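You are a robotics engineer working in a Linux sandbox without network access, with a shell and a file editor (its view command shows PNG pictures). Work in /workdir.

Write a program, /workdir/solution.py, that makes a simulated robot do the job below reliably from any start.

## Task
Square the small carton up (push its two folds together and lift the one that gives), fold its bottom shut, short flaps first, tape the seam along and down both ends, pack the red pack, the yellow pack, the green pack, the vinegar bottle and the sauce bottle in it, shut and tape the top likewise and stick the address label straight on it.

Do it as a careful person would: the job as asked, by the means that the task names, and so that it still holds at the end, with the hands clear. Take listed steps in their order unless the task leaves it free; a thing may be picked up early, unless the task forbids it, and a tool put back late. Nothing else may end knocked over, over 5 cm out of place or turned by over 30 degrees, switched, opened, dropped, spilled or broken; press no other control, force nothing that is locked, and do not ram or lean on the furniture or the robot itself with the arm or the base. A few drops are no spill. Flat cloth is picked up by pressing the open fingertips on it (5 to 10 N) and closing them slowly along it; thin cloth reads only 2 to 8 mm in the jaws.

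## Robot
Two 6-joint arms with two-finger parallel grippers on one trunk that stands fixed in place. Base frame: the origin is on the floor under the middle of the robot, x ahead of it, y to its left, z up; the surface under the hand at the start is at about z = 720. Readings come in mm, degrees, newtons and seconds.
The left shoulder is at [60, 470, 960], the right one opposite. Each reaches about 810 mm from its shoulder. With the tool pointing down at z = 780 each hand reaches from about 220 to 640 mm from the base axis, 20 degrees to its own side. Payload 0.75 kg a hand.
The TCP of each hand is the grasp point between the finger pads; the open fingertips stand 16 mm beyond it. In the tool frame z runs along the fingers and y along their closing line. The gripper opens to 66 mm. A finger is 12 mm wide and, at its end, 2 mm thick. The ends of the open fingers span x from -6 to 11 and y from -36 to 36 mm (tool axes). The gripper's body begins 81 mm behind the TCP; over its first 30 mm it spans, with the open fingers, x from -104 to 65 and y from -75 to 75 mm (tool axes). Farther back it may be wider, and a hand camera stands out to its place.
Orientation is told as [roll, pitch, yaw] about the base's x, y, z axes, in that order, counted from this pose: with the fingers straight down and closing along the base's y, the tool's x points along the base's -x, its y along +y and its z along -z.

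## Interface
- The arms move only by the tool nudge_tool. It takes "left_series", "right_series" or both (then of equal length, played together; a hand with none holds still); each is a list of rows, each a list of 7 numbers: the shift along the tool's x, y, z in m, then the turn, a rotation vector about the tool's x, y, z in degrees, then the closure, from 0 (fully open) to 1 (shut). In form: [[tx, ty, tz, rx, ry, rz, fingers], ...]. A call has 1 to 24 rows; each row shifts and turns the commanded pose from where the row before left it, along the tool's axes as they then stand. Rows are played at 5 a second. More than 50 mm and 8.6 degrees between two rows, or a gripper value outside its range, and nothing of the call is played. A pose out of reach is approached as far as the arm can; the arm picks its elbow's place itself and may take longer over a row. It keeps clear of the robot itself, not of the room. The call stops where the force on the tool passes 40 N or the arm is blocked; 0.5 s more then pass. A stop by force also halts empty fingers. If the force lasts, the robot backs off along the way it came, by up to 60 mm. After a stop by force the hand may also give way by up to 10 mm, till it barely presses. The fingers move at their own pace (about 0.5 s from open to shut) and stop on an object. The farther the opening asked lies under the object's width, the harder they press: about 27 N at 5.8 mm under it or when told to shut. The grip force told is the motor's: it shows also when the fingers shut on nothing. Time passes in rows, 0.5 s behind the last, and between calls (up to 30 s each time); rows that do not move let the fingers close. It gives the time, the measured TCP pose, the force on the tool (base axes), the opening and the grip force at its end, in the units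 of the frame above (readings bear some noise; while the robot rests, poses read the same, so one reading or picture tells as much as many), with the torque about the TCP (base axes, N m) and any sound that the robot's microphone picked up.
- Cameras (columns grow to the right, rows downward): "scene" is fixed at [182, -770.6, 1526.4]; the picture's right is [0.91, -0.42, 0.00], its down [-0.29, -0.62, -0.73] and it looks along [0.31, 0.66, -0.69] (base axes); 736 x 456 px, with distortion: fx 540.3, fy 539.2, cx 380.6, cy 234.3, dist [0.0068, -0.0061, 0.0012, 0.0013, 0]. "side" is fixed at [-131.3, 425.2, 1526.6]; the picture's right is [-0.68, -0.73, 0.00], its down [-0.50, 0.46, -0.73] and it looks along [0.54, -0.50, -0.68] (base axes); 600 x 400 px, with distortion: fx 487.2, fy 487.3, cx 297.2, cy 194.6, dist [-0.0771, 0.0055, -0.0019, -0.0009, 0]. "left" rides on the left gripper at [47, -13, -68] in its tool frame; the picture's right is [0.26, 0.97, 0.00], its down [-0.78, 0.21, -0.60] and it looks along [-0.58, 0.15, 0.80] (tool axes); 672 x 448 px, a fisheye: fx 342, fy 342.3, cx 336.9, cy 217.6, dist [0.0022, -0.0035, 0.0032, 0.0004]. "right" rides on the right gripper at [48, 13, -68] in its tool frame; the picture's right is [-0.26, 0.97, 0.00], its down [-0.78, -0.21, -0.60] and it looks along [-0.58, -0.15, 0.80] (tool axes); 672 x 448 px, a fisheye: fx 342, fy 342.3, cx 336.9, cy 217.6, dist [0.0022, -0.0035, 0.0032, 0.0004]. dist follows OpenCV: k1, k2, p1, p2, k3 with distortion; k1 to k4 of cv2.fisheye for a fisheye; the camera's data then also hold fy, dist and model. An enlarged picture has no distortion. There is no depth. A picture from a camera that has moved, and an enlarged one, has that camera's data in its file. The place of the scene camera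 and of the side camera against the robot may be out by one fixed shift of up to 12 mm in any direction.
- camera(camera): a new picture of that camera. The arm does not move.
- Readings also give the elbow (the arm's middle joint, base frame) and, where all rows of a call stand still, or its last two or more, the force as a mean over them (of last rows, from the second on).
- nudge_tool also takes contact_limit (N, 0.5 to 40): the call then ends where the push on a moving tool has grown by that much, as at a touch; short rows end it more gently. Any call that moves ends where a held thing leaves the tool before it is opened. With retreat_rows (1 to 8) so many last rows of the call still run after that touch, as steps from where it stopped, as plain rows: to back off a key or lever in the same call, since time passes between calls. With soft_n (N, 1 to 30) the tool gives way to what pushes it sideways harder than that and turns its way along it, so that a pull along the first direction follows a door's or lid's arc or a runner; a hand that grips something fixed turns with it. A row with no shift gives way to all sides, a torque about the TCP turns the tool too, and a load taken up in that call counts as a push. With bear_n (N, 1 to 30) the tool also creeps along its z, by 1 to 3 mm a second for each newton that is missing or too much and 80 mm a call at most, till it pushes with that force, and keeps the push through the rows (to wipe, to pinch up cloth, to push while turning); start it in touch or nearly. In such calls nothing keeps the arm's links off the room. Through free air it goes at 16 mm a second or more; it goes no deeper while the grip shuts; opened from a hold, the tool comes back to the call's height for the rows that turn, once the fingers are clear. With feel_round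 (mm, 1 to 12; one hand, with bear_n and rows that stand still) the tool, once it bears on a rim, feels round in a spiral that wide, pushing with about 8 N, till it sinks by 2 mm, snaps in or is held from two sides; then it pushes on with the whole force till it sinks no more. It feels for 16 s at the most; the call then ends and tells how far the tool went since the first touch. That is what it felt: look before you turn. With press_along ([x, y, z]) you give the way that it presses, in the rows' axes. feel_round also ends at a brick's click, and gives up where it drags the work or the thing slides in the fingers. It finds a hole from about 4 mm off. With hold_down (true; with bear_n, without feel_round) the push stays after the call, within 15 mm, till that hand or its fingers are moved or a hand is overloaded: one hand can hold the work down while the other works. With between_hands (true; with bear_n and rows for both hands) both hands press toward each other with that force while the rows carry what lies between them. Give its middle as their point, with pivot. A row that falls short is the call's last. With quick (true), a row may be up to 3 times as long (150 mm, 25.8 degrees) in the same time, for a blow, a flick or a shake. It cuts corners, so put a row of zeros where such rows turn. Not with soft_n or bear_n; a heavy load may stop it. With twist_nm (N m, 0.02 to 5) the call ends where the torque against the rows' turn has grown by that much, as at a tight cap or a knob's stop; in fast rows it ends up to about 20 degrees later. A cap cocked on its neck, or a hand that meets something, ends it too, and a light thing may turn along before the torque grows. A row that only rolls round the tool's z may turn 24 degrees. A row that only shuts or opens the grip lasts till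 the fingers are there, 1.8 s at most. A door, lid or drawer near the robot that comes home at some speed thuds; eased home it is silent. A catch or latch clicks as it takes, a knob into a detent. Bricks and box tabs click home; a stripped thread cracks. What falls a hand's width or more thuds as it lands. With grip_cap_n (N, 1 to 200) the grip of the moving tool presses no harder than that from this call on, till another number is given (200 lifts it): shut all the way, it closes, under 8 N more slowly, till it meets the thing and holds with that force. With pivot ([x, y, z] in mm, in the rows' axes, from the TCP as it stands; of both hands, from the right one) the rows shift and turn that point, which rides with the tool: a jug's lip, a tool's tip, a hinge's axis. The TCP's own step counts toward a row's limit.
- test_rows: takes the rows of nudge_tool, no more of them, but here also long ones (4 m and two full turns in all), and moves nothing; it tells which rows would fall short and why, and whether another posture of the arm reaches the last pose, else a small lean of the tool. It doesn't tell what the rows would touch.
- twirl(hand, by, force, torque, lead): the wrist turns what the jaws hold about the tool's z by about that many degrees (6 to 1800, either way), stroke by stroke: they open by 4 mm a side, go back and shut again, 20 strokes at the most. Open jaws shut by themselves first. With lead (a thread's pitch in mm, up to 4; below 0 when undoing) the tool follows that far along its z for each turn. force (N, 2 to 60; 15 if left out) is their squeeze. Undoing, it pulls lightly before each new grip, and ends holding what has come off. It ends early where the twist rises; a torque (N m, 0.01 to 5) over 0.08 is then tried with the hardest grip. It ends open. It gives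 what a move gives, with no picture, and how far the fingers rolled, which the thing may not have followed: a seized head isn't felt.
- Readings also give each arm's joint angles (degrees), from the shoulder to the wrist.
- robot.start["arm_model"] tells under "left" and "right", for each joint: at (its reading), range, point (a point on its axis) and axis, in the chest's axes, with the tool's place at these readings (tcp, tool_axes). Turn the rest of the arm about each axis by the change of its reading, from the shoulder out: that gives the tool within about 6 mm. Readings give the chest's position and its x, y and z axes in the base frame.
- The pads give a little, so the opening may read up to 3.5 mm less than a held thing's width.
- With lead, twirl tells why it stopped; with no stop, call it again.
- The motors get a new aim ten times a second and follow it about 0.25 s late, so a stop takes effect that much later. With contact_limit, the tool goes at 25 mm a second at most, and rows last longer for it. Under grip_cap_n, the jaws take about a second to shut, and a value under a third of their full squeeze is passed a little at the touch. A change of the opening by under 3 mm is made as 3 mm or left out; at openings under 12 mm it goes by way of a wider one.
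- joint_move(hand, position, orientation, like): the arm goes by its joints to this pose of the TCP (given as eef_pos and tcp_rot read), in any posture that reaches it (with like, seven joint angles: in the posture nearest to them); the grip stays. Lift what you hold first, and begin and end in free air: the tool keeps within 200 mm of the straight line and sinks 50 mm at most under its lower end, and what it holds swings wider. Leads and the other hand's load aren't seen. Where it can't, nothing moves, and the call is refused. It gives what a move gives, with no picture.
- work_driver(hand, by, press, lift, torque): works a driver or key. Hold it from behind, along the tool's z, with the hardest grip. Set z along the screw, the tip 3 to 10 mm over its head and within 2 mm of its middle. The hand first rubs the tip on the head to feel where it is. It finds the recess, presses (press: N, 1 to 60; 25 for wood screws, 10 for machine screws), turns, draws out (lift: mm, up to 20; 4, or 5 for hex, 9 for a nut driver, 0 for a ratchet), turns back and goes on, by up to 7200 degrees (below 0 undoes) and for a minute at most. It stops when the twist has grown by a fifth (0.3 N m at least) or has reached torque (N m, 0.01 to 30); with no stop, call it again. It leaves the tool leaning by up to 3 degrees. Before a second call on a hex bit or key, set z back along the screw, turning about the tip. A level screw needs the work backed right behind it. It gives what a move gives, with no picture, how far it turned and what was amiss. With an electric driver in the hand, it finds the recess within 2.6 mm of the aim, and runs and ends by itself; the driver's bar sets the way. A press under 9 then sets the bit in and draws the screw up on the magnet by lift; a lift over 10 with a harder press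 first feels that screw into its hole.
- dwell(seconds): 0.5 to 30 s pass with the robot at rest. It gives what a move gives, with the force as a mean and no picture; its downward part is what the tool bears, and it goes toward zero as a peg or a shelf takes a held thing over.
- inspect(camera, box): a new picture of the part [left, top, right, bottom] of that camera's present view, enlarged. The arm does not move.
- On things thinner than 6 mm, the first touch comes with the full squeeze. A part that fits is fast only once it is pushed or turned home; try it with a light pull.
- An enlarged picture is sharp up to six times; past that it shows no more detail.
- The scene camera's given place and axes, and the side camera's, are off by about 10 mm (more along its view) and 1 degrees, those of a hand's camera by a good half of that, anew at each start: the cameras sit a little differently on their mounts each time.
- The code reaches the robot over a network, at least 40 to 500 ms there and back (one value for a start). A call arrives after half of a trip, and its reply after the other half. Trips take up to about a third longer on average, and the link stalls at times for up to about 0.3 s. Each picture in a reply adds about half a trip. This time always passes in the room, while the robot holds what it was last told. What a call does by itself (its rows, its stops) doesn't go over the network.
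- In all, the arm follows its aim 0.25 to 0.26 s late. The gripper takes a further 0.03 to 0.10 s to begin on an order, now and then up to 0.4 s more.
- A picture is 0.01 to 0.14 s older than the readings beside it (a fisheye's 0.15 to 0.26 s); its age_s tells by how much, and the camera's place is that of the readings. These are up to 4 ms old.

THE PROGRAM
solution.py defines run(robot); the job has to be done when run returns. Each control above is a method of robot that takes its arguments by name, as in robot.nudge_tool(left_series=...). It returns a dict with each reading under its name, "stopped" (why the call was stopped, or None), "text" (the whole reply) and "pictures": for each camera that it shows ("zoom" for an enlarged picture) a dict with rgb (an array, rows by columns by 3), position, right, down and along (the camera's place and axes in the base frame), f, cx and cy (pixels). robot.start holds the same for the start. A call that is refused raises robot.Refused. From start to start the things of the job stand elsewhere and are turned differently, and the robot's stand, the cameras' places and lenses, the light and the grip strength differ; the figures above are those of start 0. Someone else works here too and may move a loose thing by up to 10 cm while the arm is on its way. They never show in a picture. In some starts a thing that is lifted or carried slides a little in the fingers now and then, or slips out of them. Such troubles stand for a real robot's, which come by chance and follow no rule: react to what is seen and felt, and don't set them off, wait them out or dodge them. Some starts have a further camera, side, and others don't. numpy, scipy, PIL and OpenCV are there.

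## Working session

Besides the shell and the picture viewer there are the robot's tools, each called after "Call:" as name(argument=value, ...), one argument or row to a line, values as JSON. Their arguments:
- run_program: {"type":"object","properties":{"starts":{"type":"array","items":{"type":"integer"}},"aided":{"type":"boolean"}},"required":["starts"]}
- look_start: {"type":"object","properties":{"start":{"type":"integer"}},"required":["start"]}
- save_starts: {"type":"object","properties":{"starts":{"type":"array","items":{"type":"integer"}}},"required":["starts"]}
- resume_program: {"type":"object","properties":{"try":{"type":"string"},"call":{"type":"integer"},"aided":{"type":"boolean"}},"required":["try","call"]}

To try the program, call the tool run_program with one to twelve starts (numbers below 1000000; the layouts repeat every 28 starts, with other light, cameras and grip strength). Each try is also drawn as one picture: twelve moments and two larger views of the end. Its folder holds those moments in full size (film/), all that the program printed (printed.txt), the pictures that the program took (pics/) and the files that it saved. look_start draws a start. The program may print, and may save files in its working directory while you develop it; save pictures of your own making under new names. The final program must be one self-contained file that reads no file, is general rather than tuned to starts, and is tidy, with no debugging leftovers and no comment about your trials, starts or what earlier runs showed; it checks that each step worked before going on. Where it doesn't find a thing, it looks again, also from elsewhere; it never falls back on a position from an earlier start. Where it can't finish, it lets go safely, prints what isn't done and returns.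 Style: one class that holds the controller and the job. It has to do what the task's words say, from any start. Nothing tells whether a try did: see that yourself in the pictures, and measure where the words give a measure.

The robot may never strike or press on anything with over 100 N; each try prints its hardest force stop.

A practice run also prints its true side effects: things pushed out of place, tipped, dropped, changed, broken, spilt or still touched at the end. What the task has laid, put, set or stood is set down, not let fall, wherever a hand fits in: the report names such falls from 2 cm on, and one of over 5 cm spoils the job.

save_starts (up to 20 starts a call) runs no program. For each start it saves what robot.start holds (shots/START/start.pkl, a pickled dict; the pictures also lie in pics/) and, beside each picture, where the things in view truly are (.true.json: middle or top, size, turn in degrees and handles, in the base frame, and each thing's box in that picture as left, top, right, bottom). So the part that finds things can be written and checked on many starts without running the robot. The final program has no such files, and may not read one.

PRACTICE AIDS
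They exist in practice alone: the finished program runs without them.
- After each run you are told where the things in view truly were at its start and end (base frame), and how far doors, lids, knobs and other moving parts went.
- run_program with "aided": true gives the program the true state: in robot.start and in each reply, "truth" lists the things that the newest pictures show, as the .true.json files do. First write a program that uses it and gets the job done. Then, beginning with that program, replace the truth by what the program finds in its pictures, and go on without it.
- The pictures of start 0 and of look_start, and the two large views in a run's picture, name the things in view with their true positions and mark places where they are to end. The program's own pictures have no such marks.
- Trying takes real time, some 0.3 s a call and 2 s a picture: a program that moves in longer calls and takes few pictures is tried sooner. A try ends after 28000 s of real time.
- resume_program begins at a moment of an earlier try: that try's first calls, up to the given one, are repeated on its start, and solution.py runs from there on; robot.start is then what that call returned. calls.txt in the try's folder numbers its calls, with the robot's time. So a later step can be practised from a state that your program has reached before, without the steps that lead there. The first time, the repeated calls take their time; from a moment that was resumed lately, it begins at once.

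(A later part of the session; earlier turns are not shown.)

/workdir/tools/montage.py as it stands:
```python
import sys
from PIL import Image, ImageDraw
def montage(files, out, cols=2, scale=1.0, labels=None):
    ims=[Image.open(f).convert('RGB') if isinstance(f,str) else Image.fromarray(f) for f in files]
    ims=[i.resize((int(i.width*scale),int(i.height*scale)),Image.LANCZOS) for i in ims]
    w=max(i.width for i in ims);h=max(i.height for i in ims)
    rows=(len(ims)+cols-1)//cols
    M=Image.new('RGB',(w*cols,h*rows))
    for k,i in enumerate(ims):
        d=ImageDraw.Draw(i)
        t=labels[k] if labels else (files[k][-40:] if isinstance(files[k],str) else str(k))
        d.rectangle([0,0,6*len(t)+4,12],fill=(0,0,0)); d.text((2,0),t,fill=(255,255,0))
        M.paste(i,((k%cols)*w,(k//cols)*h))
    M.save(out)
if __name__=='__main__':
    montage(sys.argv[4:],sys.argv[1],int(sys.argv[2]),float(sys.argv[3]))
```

```bash
cd /workdir; ls -R runs/003_start0; cut -c1-600 runs/003_start0/printed.txt | head -120; cat runs/003_start0/calls.txt
```

```text
runs/003_start0:
calls.txt
film
film.png
pics
printed.txt
solution.py

runs/003_start0/film:
00_0s.png
01_0s.png
02_0s.png
03_8s.png
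04_8s.png
05_8s.png
06_8s.png
07_8s.png
08_8s.png
09_10s.png
10_10s.png
11_10s.png

runs/003_start0/pics:
000_left.json
000_left.png
000_right.json
000_right.png
000_scene.json
000_scene.png
000_side.json
000_side.png
001_zoom.json
001_zoom.png
002_zoom.json
002_zoom.png
003_zoom.json
003_zoom.png
004_zoom.json
004_zoom.png
005_zoom.json
005_zoom.png
006_zoom.json
006_zoom.png
007_zoom.json
007_zoom.png
010_right.json
010_right.png
011_zoom.json
011_zoom.png
{'name': 'small carton', 'centre': [460.0, -76.0, 722.0], 'size': [220.0, 136.0, 4.0], 'yaw': -87.0, 'tilt': 0, 'foot_top_z': [720.0, 723.0]}
{'name': 'red pack', 'centre': [355.0, 174.0, 782.0], 'size': [72.0, 35.0, 112.0], 'yaw': -14.0, 'tilt': 0, 'foot_top_z': [726.0, 838.0]}
{'name': 'small carton inside', 'top': [398.0, -80.0, 798.0], 'size': [208.0, 138.0], 'yaw': -87.0}
{'name': 'yellow pack', 'centre': [370.0, 247.0, 782.0], 'size': [72.0, 35.0, 112.0], 'yaw': -11.0, 'tilt': 0, 'foot_top_z': [726.0, 838.0]}
{'name': 'green pack', 'centre': [384.0, 321.0, 782.0], 'size': [72.0, 35.0, 112.0], 'yaw': -8.0, 'tilt': 0, 'foot_top_z': [726.0, 838.0]}
{'name': 'vinegar bottle', 'centre': [454.0, 185.0, 772.0], 'size': [34.0, 34.0, 92.0], 'yaw': -11.0, 'tilt': 0, 'foot_top_z': [726.0, 818.0]}
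{'name': 'sauce bottle', 'centre': [472.0, 274.0, 772.0], 'size': [34.0, 34.0, 92.0], 'yaw': -11.0, 'tilt': 0, 'foot_top_z': [726.0, 818.0]}
{'name': 'address label', 'centre': [460.0, -409.0, 795.0], 'size': [76.0, 114.0, 0.0], 'yaw': -84.0, 'tilt': 0, 'foot_top_z': [794.0, 796.0]}
{'name': 'small carton left bottom flap', 'centre': [356.0, -47.0, 728.0], 'handles': [[328.0, -73.0, 729.0]], 'moves': 'turns', 'axis': [0.06, -1.0, 0.03], 'pivot': [394.0, -45.0, 728.0], 'now': 0.0, 'shut_open': [90.0, 0.0]}
{'name': 'small carton front bottom flap', 'centre': [354.0, -82.0, 722.0], 'handles': [[322.0, -48.0, 722.0]], 'moves': 'turns', 'axis': [-0.06, 1.0, 0.0], 'pivot': [392.0, -80.0, 722.0], 'now': 0.0, 'shut_open': [90.0, 0.0]}
{'name': 'small carton back bottom flap', 'centre': [363.0, -232.0, 731.0], 'handles': [[335.0, -269.0, 731.0]], 'moves': 'turns', 'axis': [0.06, -1.0, 0.0], 'pivot': [401.0, -230.0, 731.0], 'now': 0.0, 'shut_open': [90.0, 0.0]}
{'name': 'small carton left wall', 'centre': [458.0, -41.0, 728.0], 'moves': 'turns', 'axis': [-1.0, -0.06, 0.0], 'pivot': [462.0, -116.0, 729.0], 'now': 2.0, 'shut_open': [90.0, 0.0]}
{'name': 'small carton right bottom flap', 'centre': [369.0, -267.0, 724.0], 'handles': [[337.0, -244.0, 724.0]], 'moves': 'turns', 'axis': [-0.06, 1.0, -0.03], 'pivot': [407.0, -265.0, 724.0], 'now': -0.0, 'shut_open': [90.0, 0.0]}
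{'name': 'sampler tray', 'centre': [409.0, 240.0, 727.0], 'size': [200.0, 250.0, 15.0], 'yaw': -11.0, 'tilt': 0, 'foot_top_z': [720.0, 735.0]}
{'name': 'small carton back wall', 'centre': [469.0, -226.0, 731.0], 'moves': 'turns', 'axis': [-1.0, -0.06, 0.0], 'pivot': [475.0, -336.0, 729.0], 'now': 178.0, 'shut_open': [90.0, 0.0]}
{'name': 'small carton left top flap', 'centre': [560.0, -35.0, 728.0], 'handles': [[590.0, -33.0, 728.0]], 'moves': 'turns', 'axis': [-0.06, 1.0, -0.03], 'pivot': [522.0, -37.0, 728.0], 'now': 0.0, 'shut_open': [90.0, 0.0]}
1.51 times; it has an f, cx and cy of its own
{'position': array([ 182. , -770.6, 1526.4]), 'right': array([ 0.9057, -0.4239,  0.    ]), 'down': array([-0.2907, -0.6212, -0.7277]), 'along': array([ 0.3085,  0.6591, -0.6859]), 'f': 817.9, 'cx': 155.3, 'cy': 173.3, 'age_s': 0.103, 'rgb': (454, 736, 3)}
4.54 times; it has an f, cx and cy of its own
{'position': array([ 182. , -770.6, 1526.4]), 'right': array([ 0.9057, -0.4239,  0.    ]), 'down': array([-0.2907, -0.6212, -0.7277]), 'along': array([ 0.3085,  0.6591, -0.6859]), 'f': 2451.8, 'cx': -444.4, 'cy': 337.7, 'age_s': 0.099, 'rgb': (454, 736, 3)}
4.54 times; it has an f, cx and cy of its own
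{'position': array([ 182. , -770.6, 1526.4]), 'right': array([ 0.9057, -0.4239,  0.    ]), 'down': array([-0.2907, -0.6212, -0.7277]), 'along': array([ 0.3085,  0.6591, -0.6859]), 'f': 2451.8, 'cx': -737.5, 'cy': 156.5, 'age_s': 0.086, 'rgb': (454, 736, 3)}
4.54 times; it has an f, cx and cy of its own
{'position': array([ 182. , -770.6, 1526.4]), 'right': array([ 0.9057, -0.4239,  0.    ]), 'down': array([-0.2907, -0.6212, -0.7277]), 'along': array([ 0.3085,  0.6591, -0.6859]), 'f': 2453.8, 'cx': -977.3, 'cy': -24.7, 'age_s': 0.11, 'rgb': (454, 736, 3)}
4.54 times; it has an f, cx and cy of its own
{'position': array([ 182. , -770.6, 1526.4]), 'right': array([ 0.9057, -0.4239,  0.    ]), 'down': array([-0.2907, -0.6212, -0.7277]), 'along': array([ 0.3085,  0.6591, -0.6859]), 'f': 2451.8, 'cx': -308.4, 'cy': 20.0, 'age_s': 0.066, 'rgb': (454, 736, 3)}
4.13 times; it has an f, cx and cy of its own
{'position': array([ 182. , -770.6, 1526.4]), 'right': array([ 0.9057, -0.4239,  0.    ]), 'down': array([-0.2907, -0.6212, -0.7277]), 'along': array([ 0.3085,  0.6591, -0.6859]), 'f': 2230.8, 'cx': -431.9, 'cy': -229.4, 'age_s': 0.13, 'rgb': (454, 736, 3)}
3.79 times; it has an f, cx and cy of its own
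{'position': array([ 182. , -770.6, 1526.4]), 'right': array([ 0.9057, -0.4239,  0.    ]), 'down': array([-0.2907, -0.6212, -0.7277]), 'along': array([ 0.3085,  0.6591, -0.6859]), 'f': 2046.3, 'cx': 106.0, 'cy': -362.3, 'age_s': 0.087, 'rgb': (454, 736, 3)}
['Refused', 'start']
t: 7.8
left_eef_pos: [301.2, 186.0, 1107.8]
left_tcp_rot: [0.6, 0.5, -0.1]
left_force: [-0.6, 0.0, 0.3]
left_moment: [0.03, 0.02, -0.03]
left_width: 66.0
left_gripper_force: 0.1
left_joint angles: [49.7, 3.9, 0.0, 76.0, 0.1, 100.8, 49.6]
left_elbow: [112.0, 408.9, 1254.9]
right_eef_pos: [280.8, -473.0, 1064.8]
right_tcp_rot: [0.1, 0.3, 0.1]
right_force: [2.5, -1.4, 1.6]
right_moment: [-0.02, -0.13, -0.03]
right_width: 66.0
right_gripper_force: 0.1
right_joint angles: [-0.8, -26.0, 0.0, 114.3, 0.1, 92.0, -0.9]
right_elbow: [-17.8, -469.1, 1256.0]
right joints allow a turn about the tool's z of: [170.0, -170.0]
chest position: [0.1, -0.1, 960.0]
chest axes: [[1.0, 0.0, 0.0], [0.0, 1.0, 0.0], [0.0, 0.0, 1.0]]
dict_keys(['stopped', 'text', 't', 'left_eef_pos', 'left_tcp_rot', 'left_force', 'left_moment', 'left_width', 'left_gripper_force', 'left_joint angles', 'left_elbow', 'right_eef_pos', 'right_tcp_rot', 'right_force', 'right_moment', 'right_width', 'right_gripper_force', 'right_joint angles', 'right_elbow', "right joints allow a turn about the tool's z of", 'chest position', 'chest axes', 'truth', 'pictures']) dict_keys([])
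{'name': 'small carton', 'centre': [460.0, -76.0, 722.0], 'size': [220.0, 136.0, 4.0], 'yaw': -87.0, 'tilt': 0, 'foot_top_z': [720.0, 723.0]}
{'name': 'red pack', 'centre': [355.0, 174.0, 782.0], 'size': [72.0, 35.0, 112.0], 'yaw': -14.0, 'tilt': 0, 'foot_top_z': [726.0, 838.0]}
{'name': 'small carton inside', 'top': [398.0, -80.0, 798.0], 'size': [208.0, 138.0], 'yaw': -87.0}
{'name': 'yellow pack', 'centre': [370.0, 247.0, 782.0], 'size': [72.0, 35.0, 112.0], 'yaw': -11.0, 'tilt': 0, 'foot_top_z': [726.0, 838.0]}
{'name': 'green pack', 'centre': [384.0, 321.0, 782.0], 'size': [72.0, 35.0, 112.0], 'yaw': -8.0, 'tilt': 0, 'foot_top_z': [726.0, 838.0]}
{'name': 'vinegar bottle', 'centre': [454.0, 185.0, 772.0], 'size': [34.0, 34.0, 92.0], 'yaw': -11.0, 'tilt': 0, 'foot_top_z': [726.0, 818.0]}
{'name': 'sauce bottle', 'centre': [472.0, 274.0, 772.0], 'size': [34.0, 34.0, 92.0], 'yaw': -11.0, 'tilt': 0, 'foot_top_z': [726.0, 818.0]}
{'name': 'address label', 'centre': [460.0, -409.0, 795.0], 'size': [76.0, 114.0, 0.0], 'yaw': -84.0, 'tilt': 0, 'foot_top_z': [794.0, 796.0]}
{'name': 'label feeder', 'centre': [486.0, -406.0, 757.0], 'size': [120.0, 118.0, 75.0], 'yaw': -84.0, 'tilt': 0, 'foot_top_z': [720.0, 795.0]}
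{'name': 'sampler tray', 'centre': [409.0, 240.0, 727.0], 'size': [200.0, 250.0, 15.0], 'yaw': -11.0, 'tilt': 0, 'foot_top_z': [720.0, 735.0]}
{'name': 'small carton right bottom flap', 'centre': [369.0, -267.0, 724.0], 'handles': [[337.0, -244.0, 724.0]], 'moves': 'turns', 'axis': [-0.06, 1.0, -0.03], 'pivot': [407.0, -265.0, 724.0], 'now': -0.0, 'shut_open': [90.0, 0.0]}
{'name': 'small carton back bottom flap', 'centre': [363.0, -232.0, 731.0], 'handles': [[335.0, -269.0, 731.0]], 'moves': 'turns', 'axis': [0.06, -1.0, 0.0], 'pivot': [401.0, -230.0, 731.0], 'now': 0.0, 'shut_open': [90.0, 0.0]}
{'name': 'red tape gun', 'centre': [552.0, -571.0, 749.0], 'size': [307.0, 125.0, 58.0], 'yaw': 12.0, 'tilt': 0, 'foot_top_z': [720.0, 778.0], 'handles': [[464.0, -607.0, 749.0]]}
{'name': 'small carton right wall', 'centre': [471.0, -261.0, 724.0], 'moves': 'turns', 'axis': [-1.0, -0.06, 0.0], 'pivot': [466.0, -186.0, 723.0], 'now': 2.0, 'shut_open': [90.0, 0.0]}
{'name': 'small carton left bottom flap', 'centre': [356.0, -47.0, 728.0], 'handles': [[328.0, -73.0, 729.0]], 'moves': 'turns', 'axis': [0.06, -1.0, 0.03], 'pivot': [394.0, -45.0, 728.0], 'now': 0.0, 'shut_open': [90.0, 0.0]}
{'name': 'small carton', 'centre': [460.0, -76.0, 722.0], 'size': [220.0, 136.0, 4.0], 'yaw': -87.0, 'tilt': 0, 'foot_top_z': [720.0, 723.0]}
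{'name': 'red pack', 'centre': [355.0, 174.0, 782.0], 'size': [72.0, 35.0, 112.0], 'yaw': -14.0, 'tilt': 0, 'foot_top_z': [726.0, 838.0]}
{'name': 'small carton inside', 'top': [398.0, -80.0, 798.0], 'size': [208.0, 138.0], 'yaw': -87.0}
{'name': 'yellow pack', 'centre': [370.0, 247.0, 782.0], 'size': [72.0, 35.0, 112.0], 'yaw': -11.0, 'tilt': 0, 'foot_top_z': [726.0, 838.0]}
{'name': 'green pack', 'centre': [384.0, 321.0, 782.0], 'size': [72.0, 35.0, 112.0], 'yaw': -8.0, 'tilt': 0, 'foot_top_z': [726.0, 838.0]}
{'name': 'vinegar bottle', 'centre': [454.0, 185.0, 772.0], 'size': [34.0, 34.0, 92.0], 'yaw': -11.0, 'tilt': 0, 'foot_top_z': [726.0, 818.0]}
{'name': 'sauce bottle', 'centre': [472.0, 274.0, 772.0], 'size': [34.0, 34.0, 92.0], 'yaw': -11.0, 'tilt': 0, 'foot_top_z': [726.0, 818.0]}
{'name': 'address label', 'centre': [460.0, -409.0, 795.0], 'size': [76.0, 114.0, 0.0], 'yaw': -84.0, 'tilt': 0, 'foot_top_z': [794.0, 796.0]}
{'name': 'label feeder', 'centre': [486.0, -406.0, 757.0], 'size': [120.0, 118.0, 75.0], 'yaw': -84.0, 'tilt': 0, 'foot_top_z': [720.0, 795.0]}
{'name': 'sampler tray', 'centre': [409.0, 240.0, 727.0], 'size': [200.0, 250.0, 15.0], 'yaw': -11.0, 'tilt': 0, 'foot_top_z': [720.0, 735.0]}
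{'name': 'small carton right bottom flap', 'centre': [369.0, -267.0, 724.0], 'handles': [[337.0, -244.0, 724.0]], 'moves': 'turns', 'axis': [-0.06, 1.0, -0.03], 'pivot': [407.0, -265.0, 724.0], 'now': -0.0, 'shut_open': [90.0, 0.0]}
{'name': 'small carton back bottom flap', 'centre': [363.0, -232.0, 731.0], 'handles': [[335.0, -269.0, 731.0]], 'moves': 'turns', 'axis': [0.06, -1.0, 0.0], 'pivot': [401.0, -230.0, 731.0], 'now': 0.0, 'shut_open': [90.0, 0.0]}
{'name': 'red tape gun', 'centre': [552.0, -571.0, 749.0], 'size': [307.0, 125.0, 58.0], 'yaw': 12.0, 'tilt': 0, 'foot_top_z': [720.0, 778.0], 'handles': [[464.0, -607.0, 749.0]]}
{'name': 'small carton right wall', 'centre': [471.0, -261.0, 724.0], 'moves': 'turns', 'axis': [-1.0, -0.06, 0.0], 'pivot': [466.0, -186.0, 723.0], 'now': 2.0, 'shut_open': [90.0, 0.0]}
{'name': 'small carton left bottom flap', 'centre': [356.0, -47.0, 728.0], 'handles': [[328.0, -73.0, 729.0]], 'moves': 'turns', 'axis': [0.06, -1.0, 0.03], 'pivot': [394.0, -45.0, 728.0], 'now': 0.0, 'shut_open': [90.0, 0.0]}
{'position': array([ 234.3, -461. , 1134.6]), 'right': array([0.2546, 0.967 , 0.0011]), 'down': array([ 0.7798, -0.206 ,  0.5911]), 'along': array([ 0.5719, -0.1497, -0.8066]), 'f': 439.8, 'cx': 337.8, 'cy': 440.6, 'age_s': 0.185, 'rgb': (672, 672, 3)}
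{'stopped': None, 'text': 'right hand would fall short: row 2, 3 (row 2: the arm is stretched; short by 330.0 mm and 0.0 degrees; no clear posture reaches the last pose from here)', 'right hand would fall short': 'row 2, 3 (row 2: the arm is stretched; short by 330.0 mm and 0.0 degrees; no clear posture reaches the last pose from here)', 'truth': [{'name': 'small carton', 'centre': [460.0, -76.0, 722.0], 'size': [220.0, 136.0, 4.0], 'yaw': -87.0, 'tilt': 0, 'foot_top_z': [720.0, 723.0]}, {'name': 'red pack', 'centre': [355.0, 174.0, 782.0], 'size': [72.0, 35.0, 112.0], 'yaw': -14.0, 'tilt': 0,
1 0.3 s inspect
2 1.0 s inspect
3 1.7 s inspect
4 2.4 s inspect
5 3.1 s inspect
6 3.9 s inspect
7 4.5 s inspect
8 7.8 s nudge_tool
9 8.2 s camera
10 8.9 s inspect
11 9.6 s test_rows
```

View /workdir/runs/003_start0/film.png

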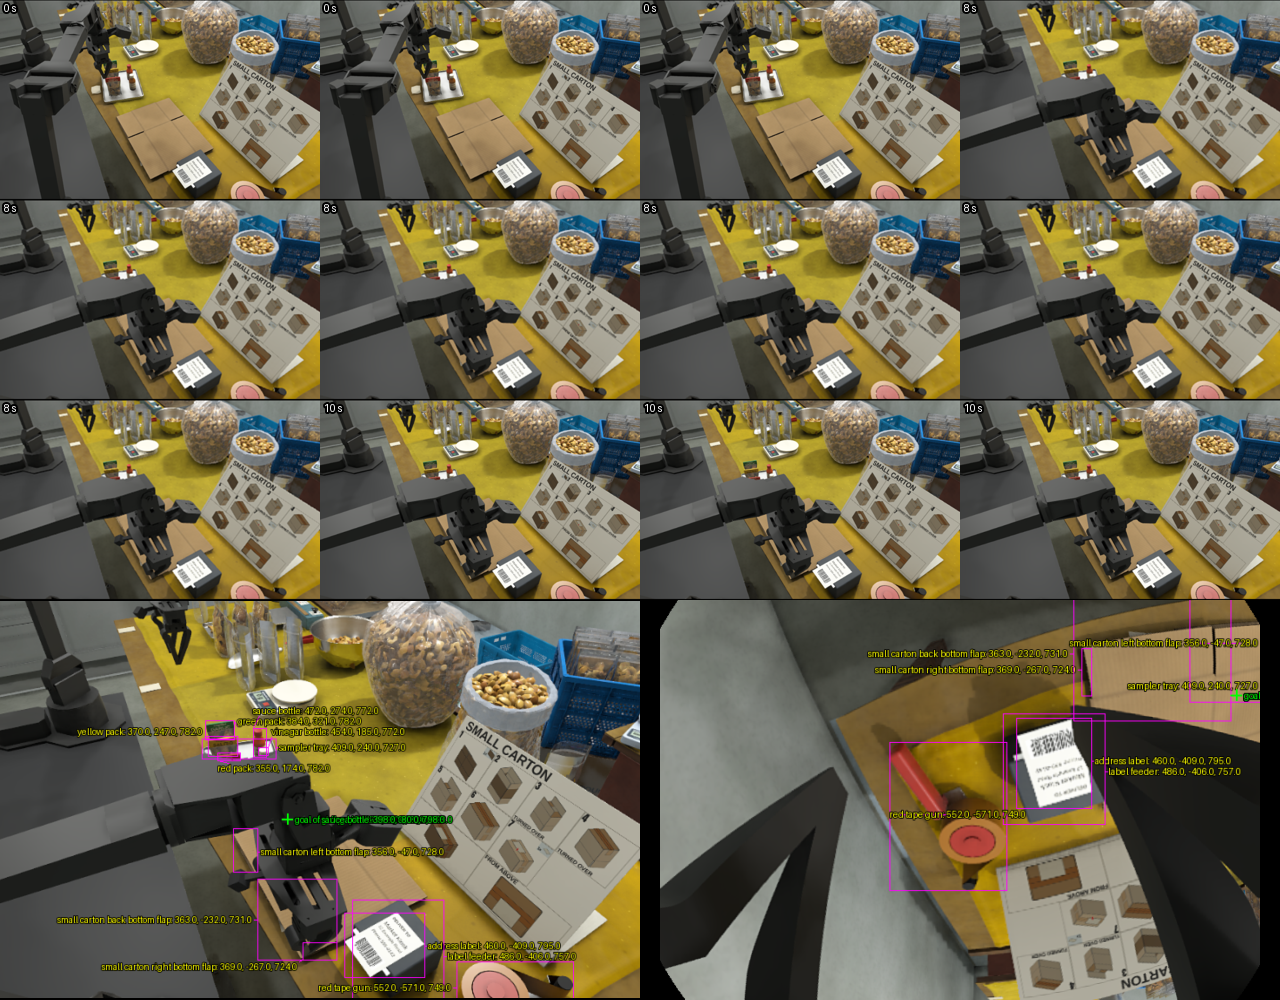

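```bash
cd /workdir; python3 tools/montage.py view/m.png 2 1.0 runs/003_start0/pics/00{2,3,4,5,6,7}_zoom.png
```

```text
(no output)
```

View /workdir/view/m.png

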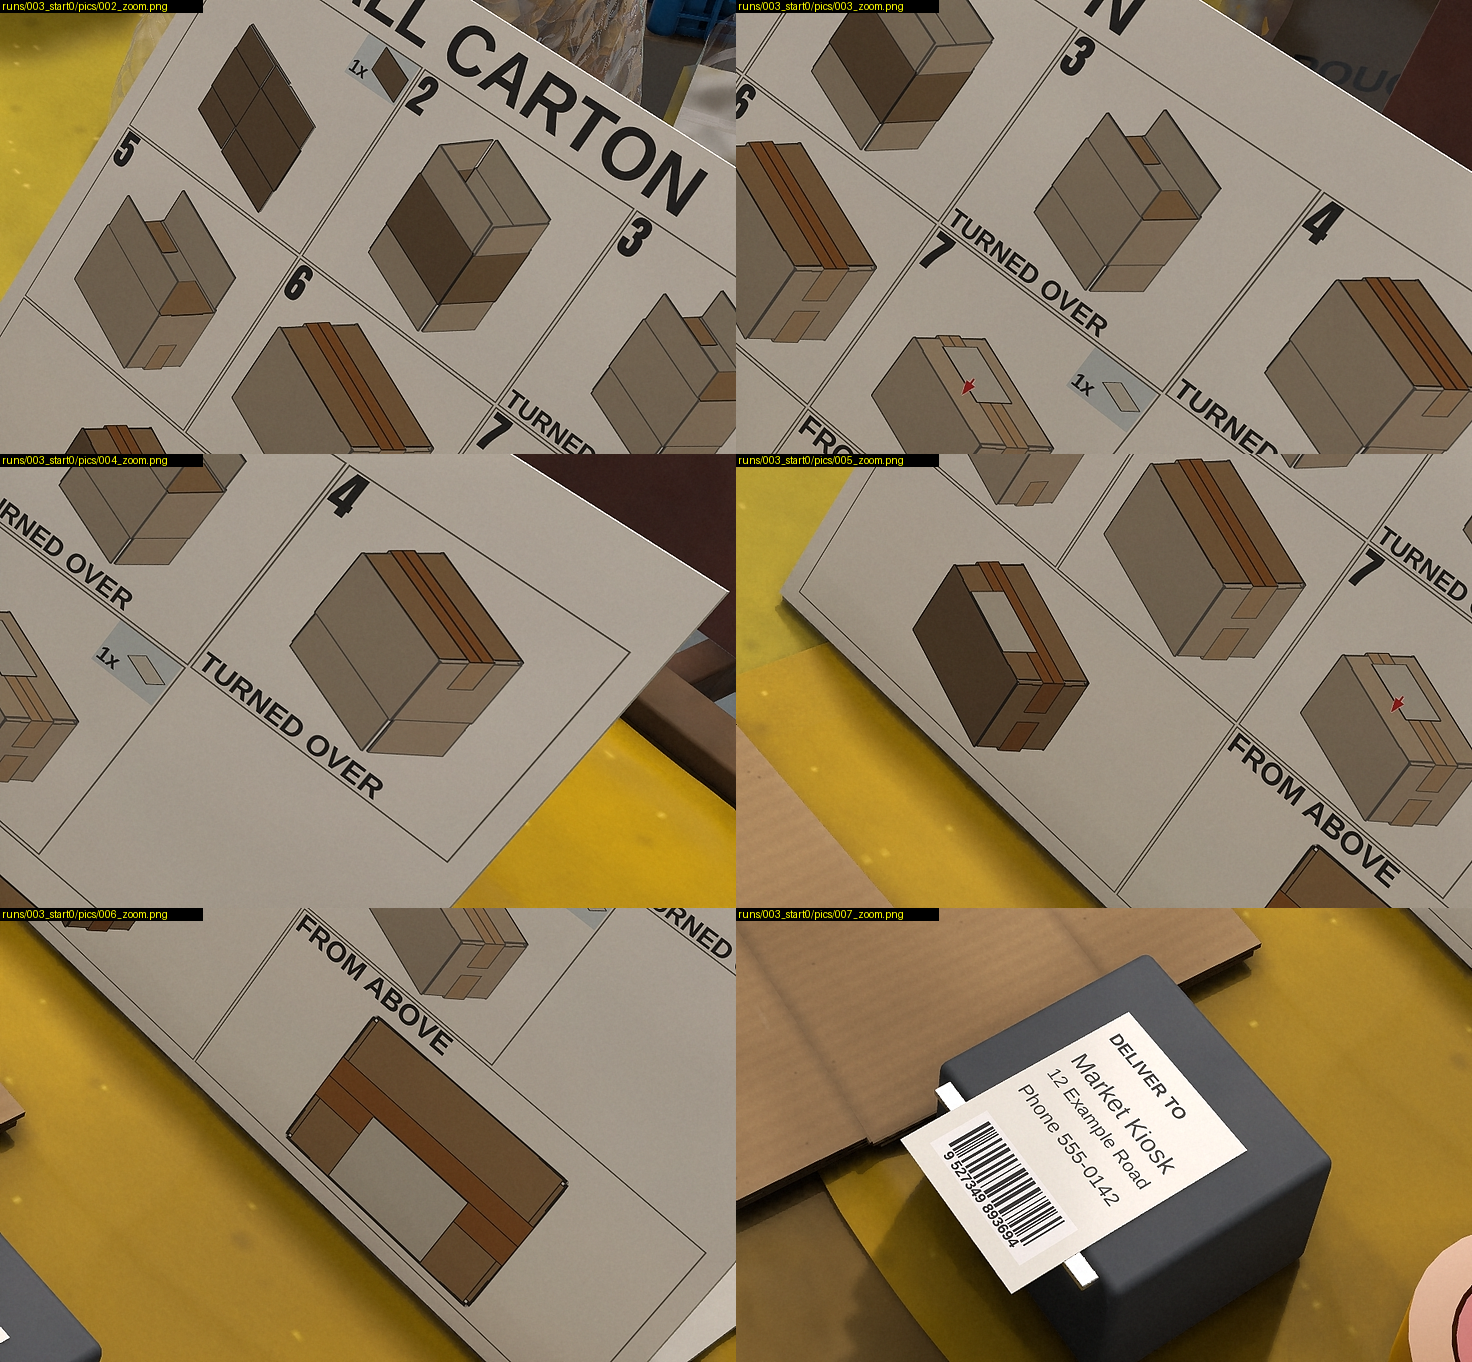

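View /workdir/runs/003_start0/pics/011_zoom.png

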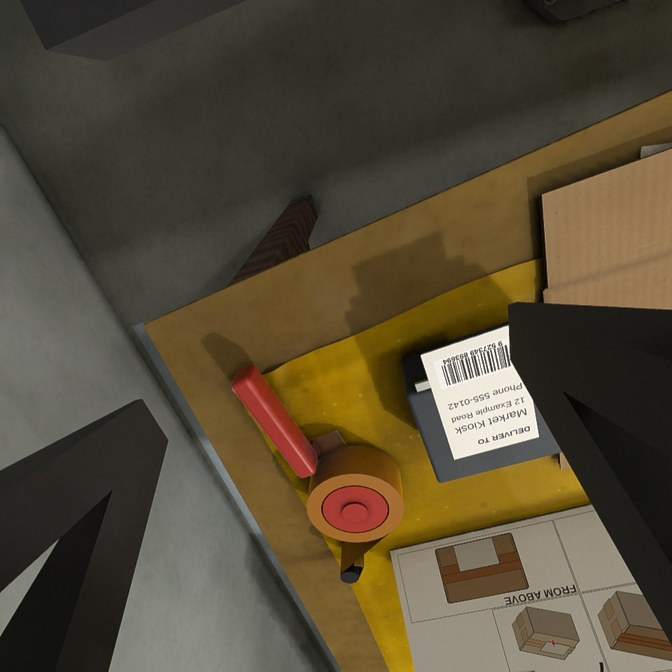

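```bash
cd /workdir; cat > dev.py <<'E'
"""Development helpers (not part of the final program)."""
import numpy as np, json, pickle
from scipy.spatial.transform import Rotation as Rot
np.set_printoptions(precision=1,suppress=True,linewidth=160)
R0=np.diag([-1.,1,-1])
def unit(v):
    v=np.asarray(v,float); return v/np.linalg.norm(v)
def rpy2R(r): return Rot.from_euler('xyz',r,degrees=True).as_matrix()@R0
def R2rpy(R): return Rot.from_matrix(R@R0).as_euler('xyz',degrees=True)
def rv(v): return Rot.from_rotvec(v,degrees=True).as_matrix()
def Rz(a): return rv([0,0,a])
def Ry(a): return rv([0,a,0])
def Rx(a): return rv([a,0,0])
def logR(R): return Rot.from_matrix(R).as_rotvec(degrees=True)
def frame(z,y=None,x=None):
    z=unit(z)
    if y is not None:
        y=unit(np.asarray(y,float)-z*(z@y)); x=np.cross(y,z)
    else:
        x=unit(np.asarray(x,float)-z*(z@x)); y=np.cross(z,x)
    return np.column_stack([x,y,z])
class Dev:
    def __init__(s,robot,cmd=None):
        s.robot=robot; s.r=robot.start; s.n=0
        s.cmd={h:s.pose(h) for h in('left','right')}
        s.grip={h:(0. if s.r[h+'_width']>64 else 1-s.r[h+'_width']/66 if s.r[h+'_gripper_force']<2 else 1.) for h in('left','right')}
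        s.T={}; s.upd(s.r)
    def upd(s,r):
        for t in r.get('truth',[]): s.T[t['name']]=t
    def pose(s,h): return np.array(s.r[h+'_eef_pos'],float),rpy2R(s.r[h+'_tcp_rot'])
    def rows(s,h,way,grip):
        p,R=s.cmd[h]; out=[]
        for (q,Q),g in zip(way,grip):
            out.append([*(R.T@(q-p)/1000),*logR(R.T@Q),g]); p,R=q,Q
        return [[float(x) for x in r] for r in out]
    def path(s,ways,grips=None,quiet=False,**kw):
        n=len(next(iter(ways.values())))
        for i in range(0,n,24):
            a={}
            for h,w in ways.items():
                g=(grips or {}).get(h,s.grip[h]); g=[g]*n if np.isscalar(g) else g
                a[h+'_series']=s.rows(h,w[i:i+24],g[i:i+24]); s.grip[h]=g[min(i+23,n-1)]
                s.cmd[h]=w[min(i+23,n-1)]
            s.r=s.robot.nudge_tool(**a,**kw); s.upd(s.r)
            if not quiet: s.show(ways)
            if s.r['stopped']:
                for h in ways: s.cmd[h]=s.pose(h)
                break
        return s.r
    def show(s,hands=('left','right')):
        r=s.r
        for h in hands:
            p,R=s.pose(h)
            print(f"t{r['t']:.0f} {h[0]} p{p} e{p-s.cmd[h][0]} er{logR(R@s.cmd[h][1].T)} F{np.array(r[h+'_force'])} w{r[h+'_width']} g{r[h+'_gripper_force']} q{np.array(r[h+'_joint angles']).round().astype(int)}",r['stopped'] or '')
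        for k,v in r.items():
            if not k.startswith(('left_','right_','chest','left j','right j')) and k not in('t','text','stopped','truth','pictures'): print('   ',k,v)
    def go(s,left=None,right=None,step=40,turn=7,grips=None,**kw):
        tg={h:v for h,v in(('left',left),('right',right)) if v is not None}; n=1
        for h,(p,R) in list(tg.items()):
            p0,Ra=s.cmd[h]; p=p0 if p is None else np.array(p,float); R=Ra if R is None else R; tg[h]=(p,R)
            n=max(n,int(np.ceil(np.linalg.norm(p-p0)/step)),int(np.ceil(np.linalg.norm(logR(Ra.T@R))/turn)))
        ways={}
        for h,(p,R) in tg.items():
            p0,Ra=s.cmd[h]; w=logR(Ra.T@R)
            ways[h]=[(p0+(p-p0)*k/n,Ra@rv(w*k/n)) for k in range(1,n+1)]
        return s.path(ways,grips,**kw)
    def setgrip(s,h,g,n=3,**kw): return s.path({h:[s.cmd[h]]*n},{h:g},**kw)
    def cam(s,c):
        r=s.robot.camera(camera=c); s.upd(r); return r
    def zoom(s,c,box):
        r=s.robot.inspect(camera=c,box=[int(b) for b in box]); s.upd(r); return r
    def zoomat(s,c,P,half):
        cam=s.robot.start['pictures'][c] if c in s.robot.start.get('pictures',{}) and c in('scene','side') else CAMS[c]
        u,v=project(cam,[P])[0]; H,W=cam['rgb'].shape[:2]
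        return s.zoom(c,[max(0,u-half*1.6),max(0,v-half),min(W,u+half*1.6),min(H,v+half)])
    def truth(s,*keys):
        for t in s.r.get('truth',[]):
            if any(k in t['name'] for k in keys): print('   ',{k:v for k,v in t.items() if k not in('box','moves','shut_open','handles')})
CAMS={}
def project(cam,P):
    P=np.atleast_2d(np.asarray(P,float))-np.array(cam['position'])
    X=P@np.array([cam['right'],cam['down'],cam['along']]).T
    x,y=X[:,0]/X[:,2],X[:,1]/X[:,2]; m=cam.get('model'); f=cam['f']; fy=cam.get('fy',f)
    if m=='fisheye':
        r=np.hypot(X[:,0],X[:,1]); th=np.arctan2(r,X[:,2]); k=cam['dist']
        td=th*(1+k[0]*th**2+k[1]*th**4+k[2]*th**6+k[3]*th**8); x,y=X[:,0]/r*td,X[:,1]/r*td
    elif m=='radial':
        k1,k2,p1,p2,k3=cam['dist']; r2=x*x+y*y; d=1+k1*r2+k2*r2**2+k3*r2**3
        x,y=x*d+2*p1*x*y+p2*(r2+2*x*x),y*d+p1*(r2+2*y*y)+2*p2*x*y
    return np.column_stack([f*x+cam['cx'],fy*y+cam['cy']])
E
cat > solution.py <<'E'
import sys,os; sys.path.insert(0,'/workdir')
print(os.getcwd(), os.listdir('.'))
from dev import *
def run(robot):
    d=Dev(robot)
    g=np.array([552,-571,749.])
    def look(pos,R,box=None):
        d.go(right=(pos,R)); d.cam('right'); 
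    # camera straight down: pitch the tool so that the camera looks down
    for pos,rpy in [([480,-520,900],[0,0,0]),([500,-560,900],[0,25,0]),([560,-560,860],[0,25,0]),([500,-470,850],[-35,10,0]),([520,-650,850],[35,10,0]),([480,-560,860],[0,10,-90])]:
        look(pos,rpy2R(rpy)); d.zoom('right',[186,30,486,300])
    d.truth('gun')
E
```

```text
(no output)
```

Call:
run_program(
  starts=[0],
  aided=true,
)

```text
start 0: the program ran to its end; ended at 24 s after 18 calls; force stops 0; side effects: none; picture: runs/004_start0/film.png
truly, at the start (base frame, mm): small carton middle [460.0, -76.0, 722.0], turned -87.0 degrees; red pack middle [355.0, 174.0, 782.0], turned -14.0 degrees; small carton inside top [398.0, -80.0, 798.0], turned -87.0 degrees; yellow pack middle [370.0, 247.0, 782.0], turned -11.0 degrees; green pack middle [384.0, 321.0, 782.0], turned -8.0 degrees; vinegar bottle middle [454.0, 185.0, 772.0], turned -11.0 degrees; sauce bottle middle [472.0, 274.0, 772.0], turned -11.0 degrees; address label middle [460.0, -409.0, 795.0], turned -84.0 degrees; small carton left bottom flap middle [356.0, -47.0, 728.0], turned to 0.0 degrees (shut 90.0, open 0.0); small carton front bottom flap middle [354.0, -82.0, 722.0], turned to 0.0 degrees (shut 90.0, open 0.0); small carton back bottom flap middle [363.0, -232.0, 731.0], turned to 0.0 degrees (shut 90.0, open 0.0); small carton left wall middle [458.0, -41.0, 728.0], turned to 2.0 degrees (shut 90.0, open 0.0); small carton right bottom flap middle [369.0, -267.0, 724.0], turned to -0.0 degrees (shut 90.0, open 0.0); sampler tray middle [409.0, 240.0, 727.0], turned -11.0 degrees; small carton back wall middle [469.0, -226.0, 731.0], turned to 178.0 degrees (shut 90.0, open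 0.0); small carton left top flap middle [560.0, -35.0, 728.0], turned to 0.0 degrees (shut 90.0, open 0.0)
truly, at the end (base frame, mm): small carton middle [460.0, -76.0, 722.0], turned -87.0 degrees; red pack middle [355.0, 174.0, 782.0], turned -14.0 degrees; small carton inside top [398.0, -80.0, 798.0], turned -87.0 degrees; yellow pack middle [370.0, 247.0, 782.0], turned -11.0 degrees; green pack middle [384.0, 321.0, 782.0], turned -8.0 degrees; vinegar bottle middle [454.0, 185.0, 772.0], turned -11.0 degrees; sauce bottle middle [472.0, 274.0, 772.0], turned -11.0 degrees; address label middle [460.0, -409.0, 795.0], turned -84.0 degrees; red tape gun middle [552.0, -571.0, 749.0], turned 12.0 degrees; label feeder middle [486.0, -406.0, 757.0], turned -84.0 degrees; small carton right bottom flap middle [369.0, -267.0, 724.0], turned to -0.0 degrees (shut 90.0, open 0.0); small carton back wall middle [469.0, -226.0, 731.0], turned to 178.0 degrees (shut 90.0, open 0.0); small carton back bottom flap middle [363.0, -232.0, 731.0], turned to 0.0 degrees (shut 90.0, open 0.0); small carton back top flap middle [575.0, -220.0, 731.0], turned to 0.0 degrees (shut 90.0, open 0.0); carton leaflet middle [795.0, -322.0, 853.0], turned -83.0 degrees; sampler tray middle [409.0, 240.0, 727.0], turned -11.0 degrees
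truly, parts that move: small carton left bottom flap turns from 90 (shut) to 0 (open) degrees: 0 at the start, 0 to 0 on the way, 0 at the end; small carton front bottom flap turns from 90 (shut) to 0 (open) degrees: 0 at the start, 0 to 0 on the way, 0 at the end; small carton back bottom flap turns from 90 (shut) to 0 (open) degrees: 0 at the start, 0 to 0 on the way, 0 at the end; small carton left wall turns from 90 (shut) to 0 (open) degrees: 2 at the start, 2 to 2 on the way, 2 at the end; small carton right bottom flap turns from 90 (shut) to 0 (open) degrees: -0 at the start, -0 to -0 on the way, -0 at the end; small carton back wall turns from 90 (shut) to 0 (open) degrees: 178 at the start, 178 to 178 on the way, 178 at the end; small carton left top flap turns from 90 (shut) to 0 (open) degrees: 0 at the start, 0 to 0 on the way, 0 at the end; small carton right top flap turns from 90 (shut) to 0 (open) degrees: -0 at the start, -0 to -0 on the way, -0 at the end
/workdir/runs/004_start0 ['.link', 'solution.py', 'printed.txt', 'pics']
t3 r p[ 474.6 -517.6  896.9] e[-5.4  2.4 -3.1] er[ 1.   0.6 -0.1] F[-3.9 -0.7  0.7] w66.0 g0.1 q[-7 18  0 98  1 65 -7] 
t7 r p[ 497.1 -556.1  896.1] e[-2.9  3.9 -3.9] er[ 1.5  0.2 -0.3] F[-5.1  1.3  1.5] w66.0 g0.0 q[-10  40   0  64  -3 101 -10] 
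t9 r p[ 557.4 -557.7  854.7] e[-2.6  2.3 -5.3] er[ 1.4  0.5 -0.2] F[-7.   0.8  0.1] w66.0 g0.1 q[ -9  61   0  32  -3 112 -10] 
t13 r p[ 496.3 -465.9  838.8] e[ -3.7   4.1 -11.2] er[ 1.4  1.6 -0.1] F[ 5.2  2.9 -2.7] w66.0 g0.0 q[ 14  37   0  85 -30  79  22] 
t18 r p[ 517.  -646.7  842.6] e[-3.   3.3 -7.4] er[ 1.   0.6 -0.5] F[-7.1  3.1 -0.4] w66.0 g0.0 q[-31  55   0  51  26 101 -29] 
t22 r p[ 477.6 -554.6  849. ] e[ -2.4   5.4 -11. ] er[ 1.7  1.4 -0. ] F[ 5.5 -2.1 -1.4] w66.0 g0.0 q[-16  26   0  96  12  63  68] 
    {'name': 'red tape gun', 'centre': [552.0, -571.0, 749.0], 'size': [307.0, 125.0, 58.0], 'yaw': 12.0, 'tilt': 0, 'foot_top_z': [720.0, 778.0]}
```

```bash
cd /workdir; R=$(ls -d runs/* | tail -1); cat $R/printed.txt; ls $R/pics
```

```text
/workdir/runs/004_start0 ['.link', 'solution.py', 'printed.txt', 'pics']
t3 r p[ 474.6 -517.6  896.9] e[-5.4  2.4 -3.1] er[ 1.   0.6 -0.1] F[-3.9 -0.7  0.7] w66.0 g0.1 q[-7 18  0 98  1 65 -7] 
t7 r p[ 497.1 -556.1  896.1] e[-2.9  3.9 -3.9] er[ 1.5  0.2 -0.3] F[-5.1  1.3  1.5] w66.0 g0.0 q[-10  40   0  64  -3 101 -10] 
t9 r p[ 557.4 -557.7  854.7] e[-2.6  2.3 -5.3] er[ 1.4  0.5 -0.2] F[-7.   0.8  0.1] w66.0 g0.1 q[ -9  61   0  32  -3 112 -10] 
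t13 r p[ 496.3 -465.9  838.8] e[ -3.7   4.1 -11.2] er[ 1.4  1.6 -0.1] F[ 5.2  2.9 -2.7] w66.0 g0.0 q[ 14  37   0  85 -30  79  22] 
t18 r p[ 517.  -646.7  842.6] e[-3.   3.3 -7.4] er[ 1.   0.6 -0.5] F[-7.1  3.1 -0.4] w66.0 g0.0 q[-31  55   0  51  26 101 -29] 
t22 r p[ 477.6 -554.6  849. ] e[ -2.4   5.4 -11. ] er[ 1.7  1.4 -0. ] F[ 5.5 -2.1 -1.4] w66.0 g0.0 q[-16  26   0  96  12  63  68] 
    {'name': 'red tape gun', 'centre': [552.0, -571.0, 749.0], 'size': [307.0, 125.0, 58.0], 'yaw': 12.0, 'tilt': 0, 'foot_top_z': [720.0, 778.0]}
000_left.json
000_left.png
000_right.json
000_right.png
000_scene.json
000_scene.png
000_side.json
000_side.png
002_right.json
002_right.png
003_zoom.json
003_zoom.png
006_right.json
006_right.png
007_zoom.json
007_zoom.png
009_right.json
009_right.png
010_zoom.json
010_zoom.png
013_right.json
013_right.png
014_zoom.json
014_zoom.png
016_right.json
016_right.png
017_zoom.json
017_zoom.png
020_right.json
020_right.png
021_zoom.json
021_zoom.png
```

```bash
cd /workdir; python3 tools/montage.py view/m.png 3 0.9 runs/004_start0/pics/0{02,06,09,13,16,20}_right.png runs/004_start0/pics/0{03,07,10,14,17,21}_zoom.png
```

```text
(no output)
```

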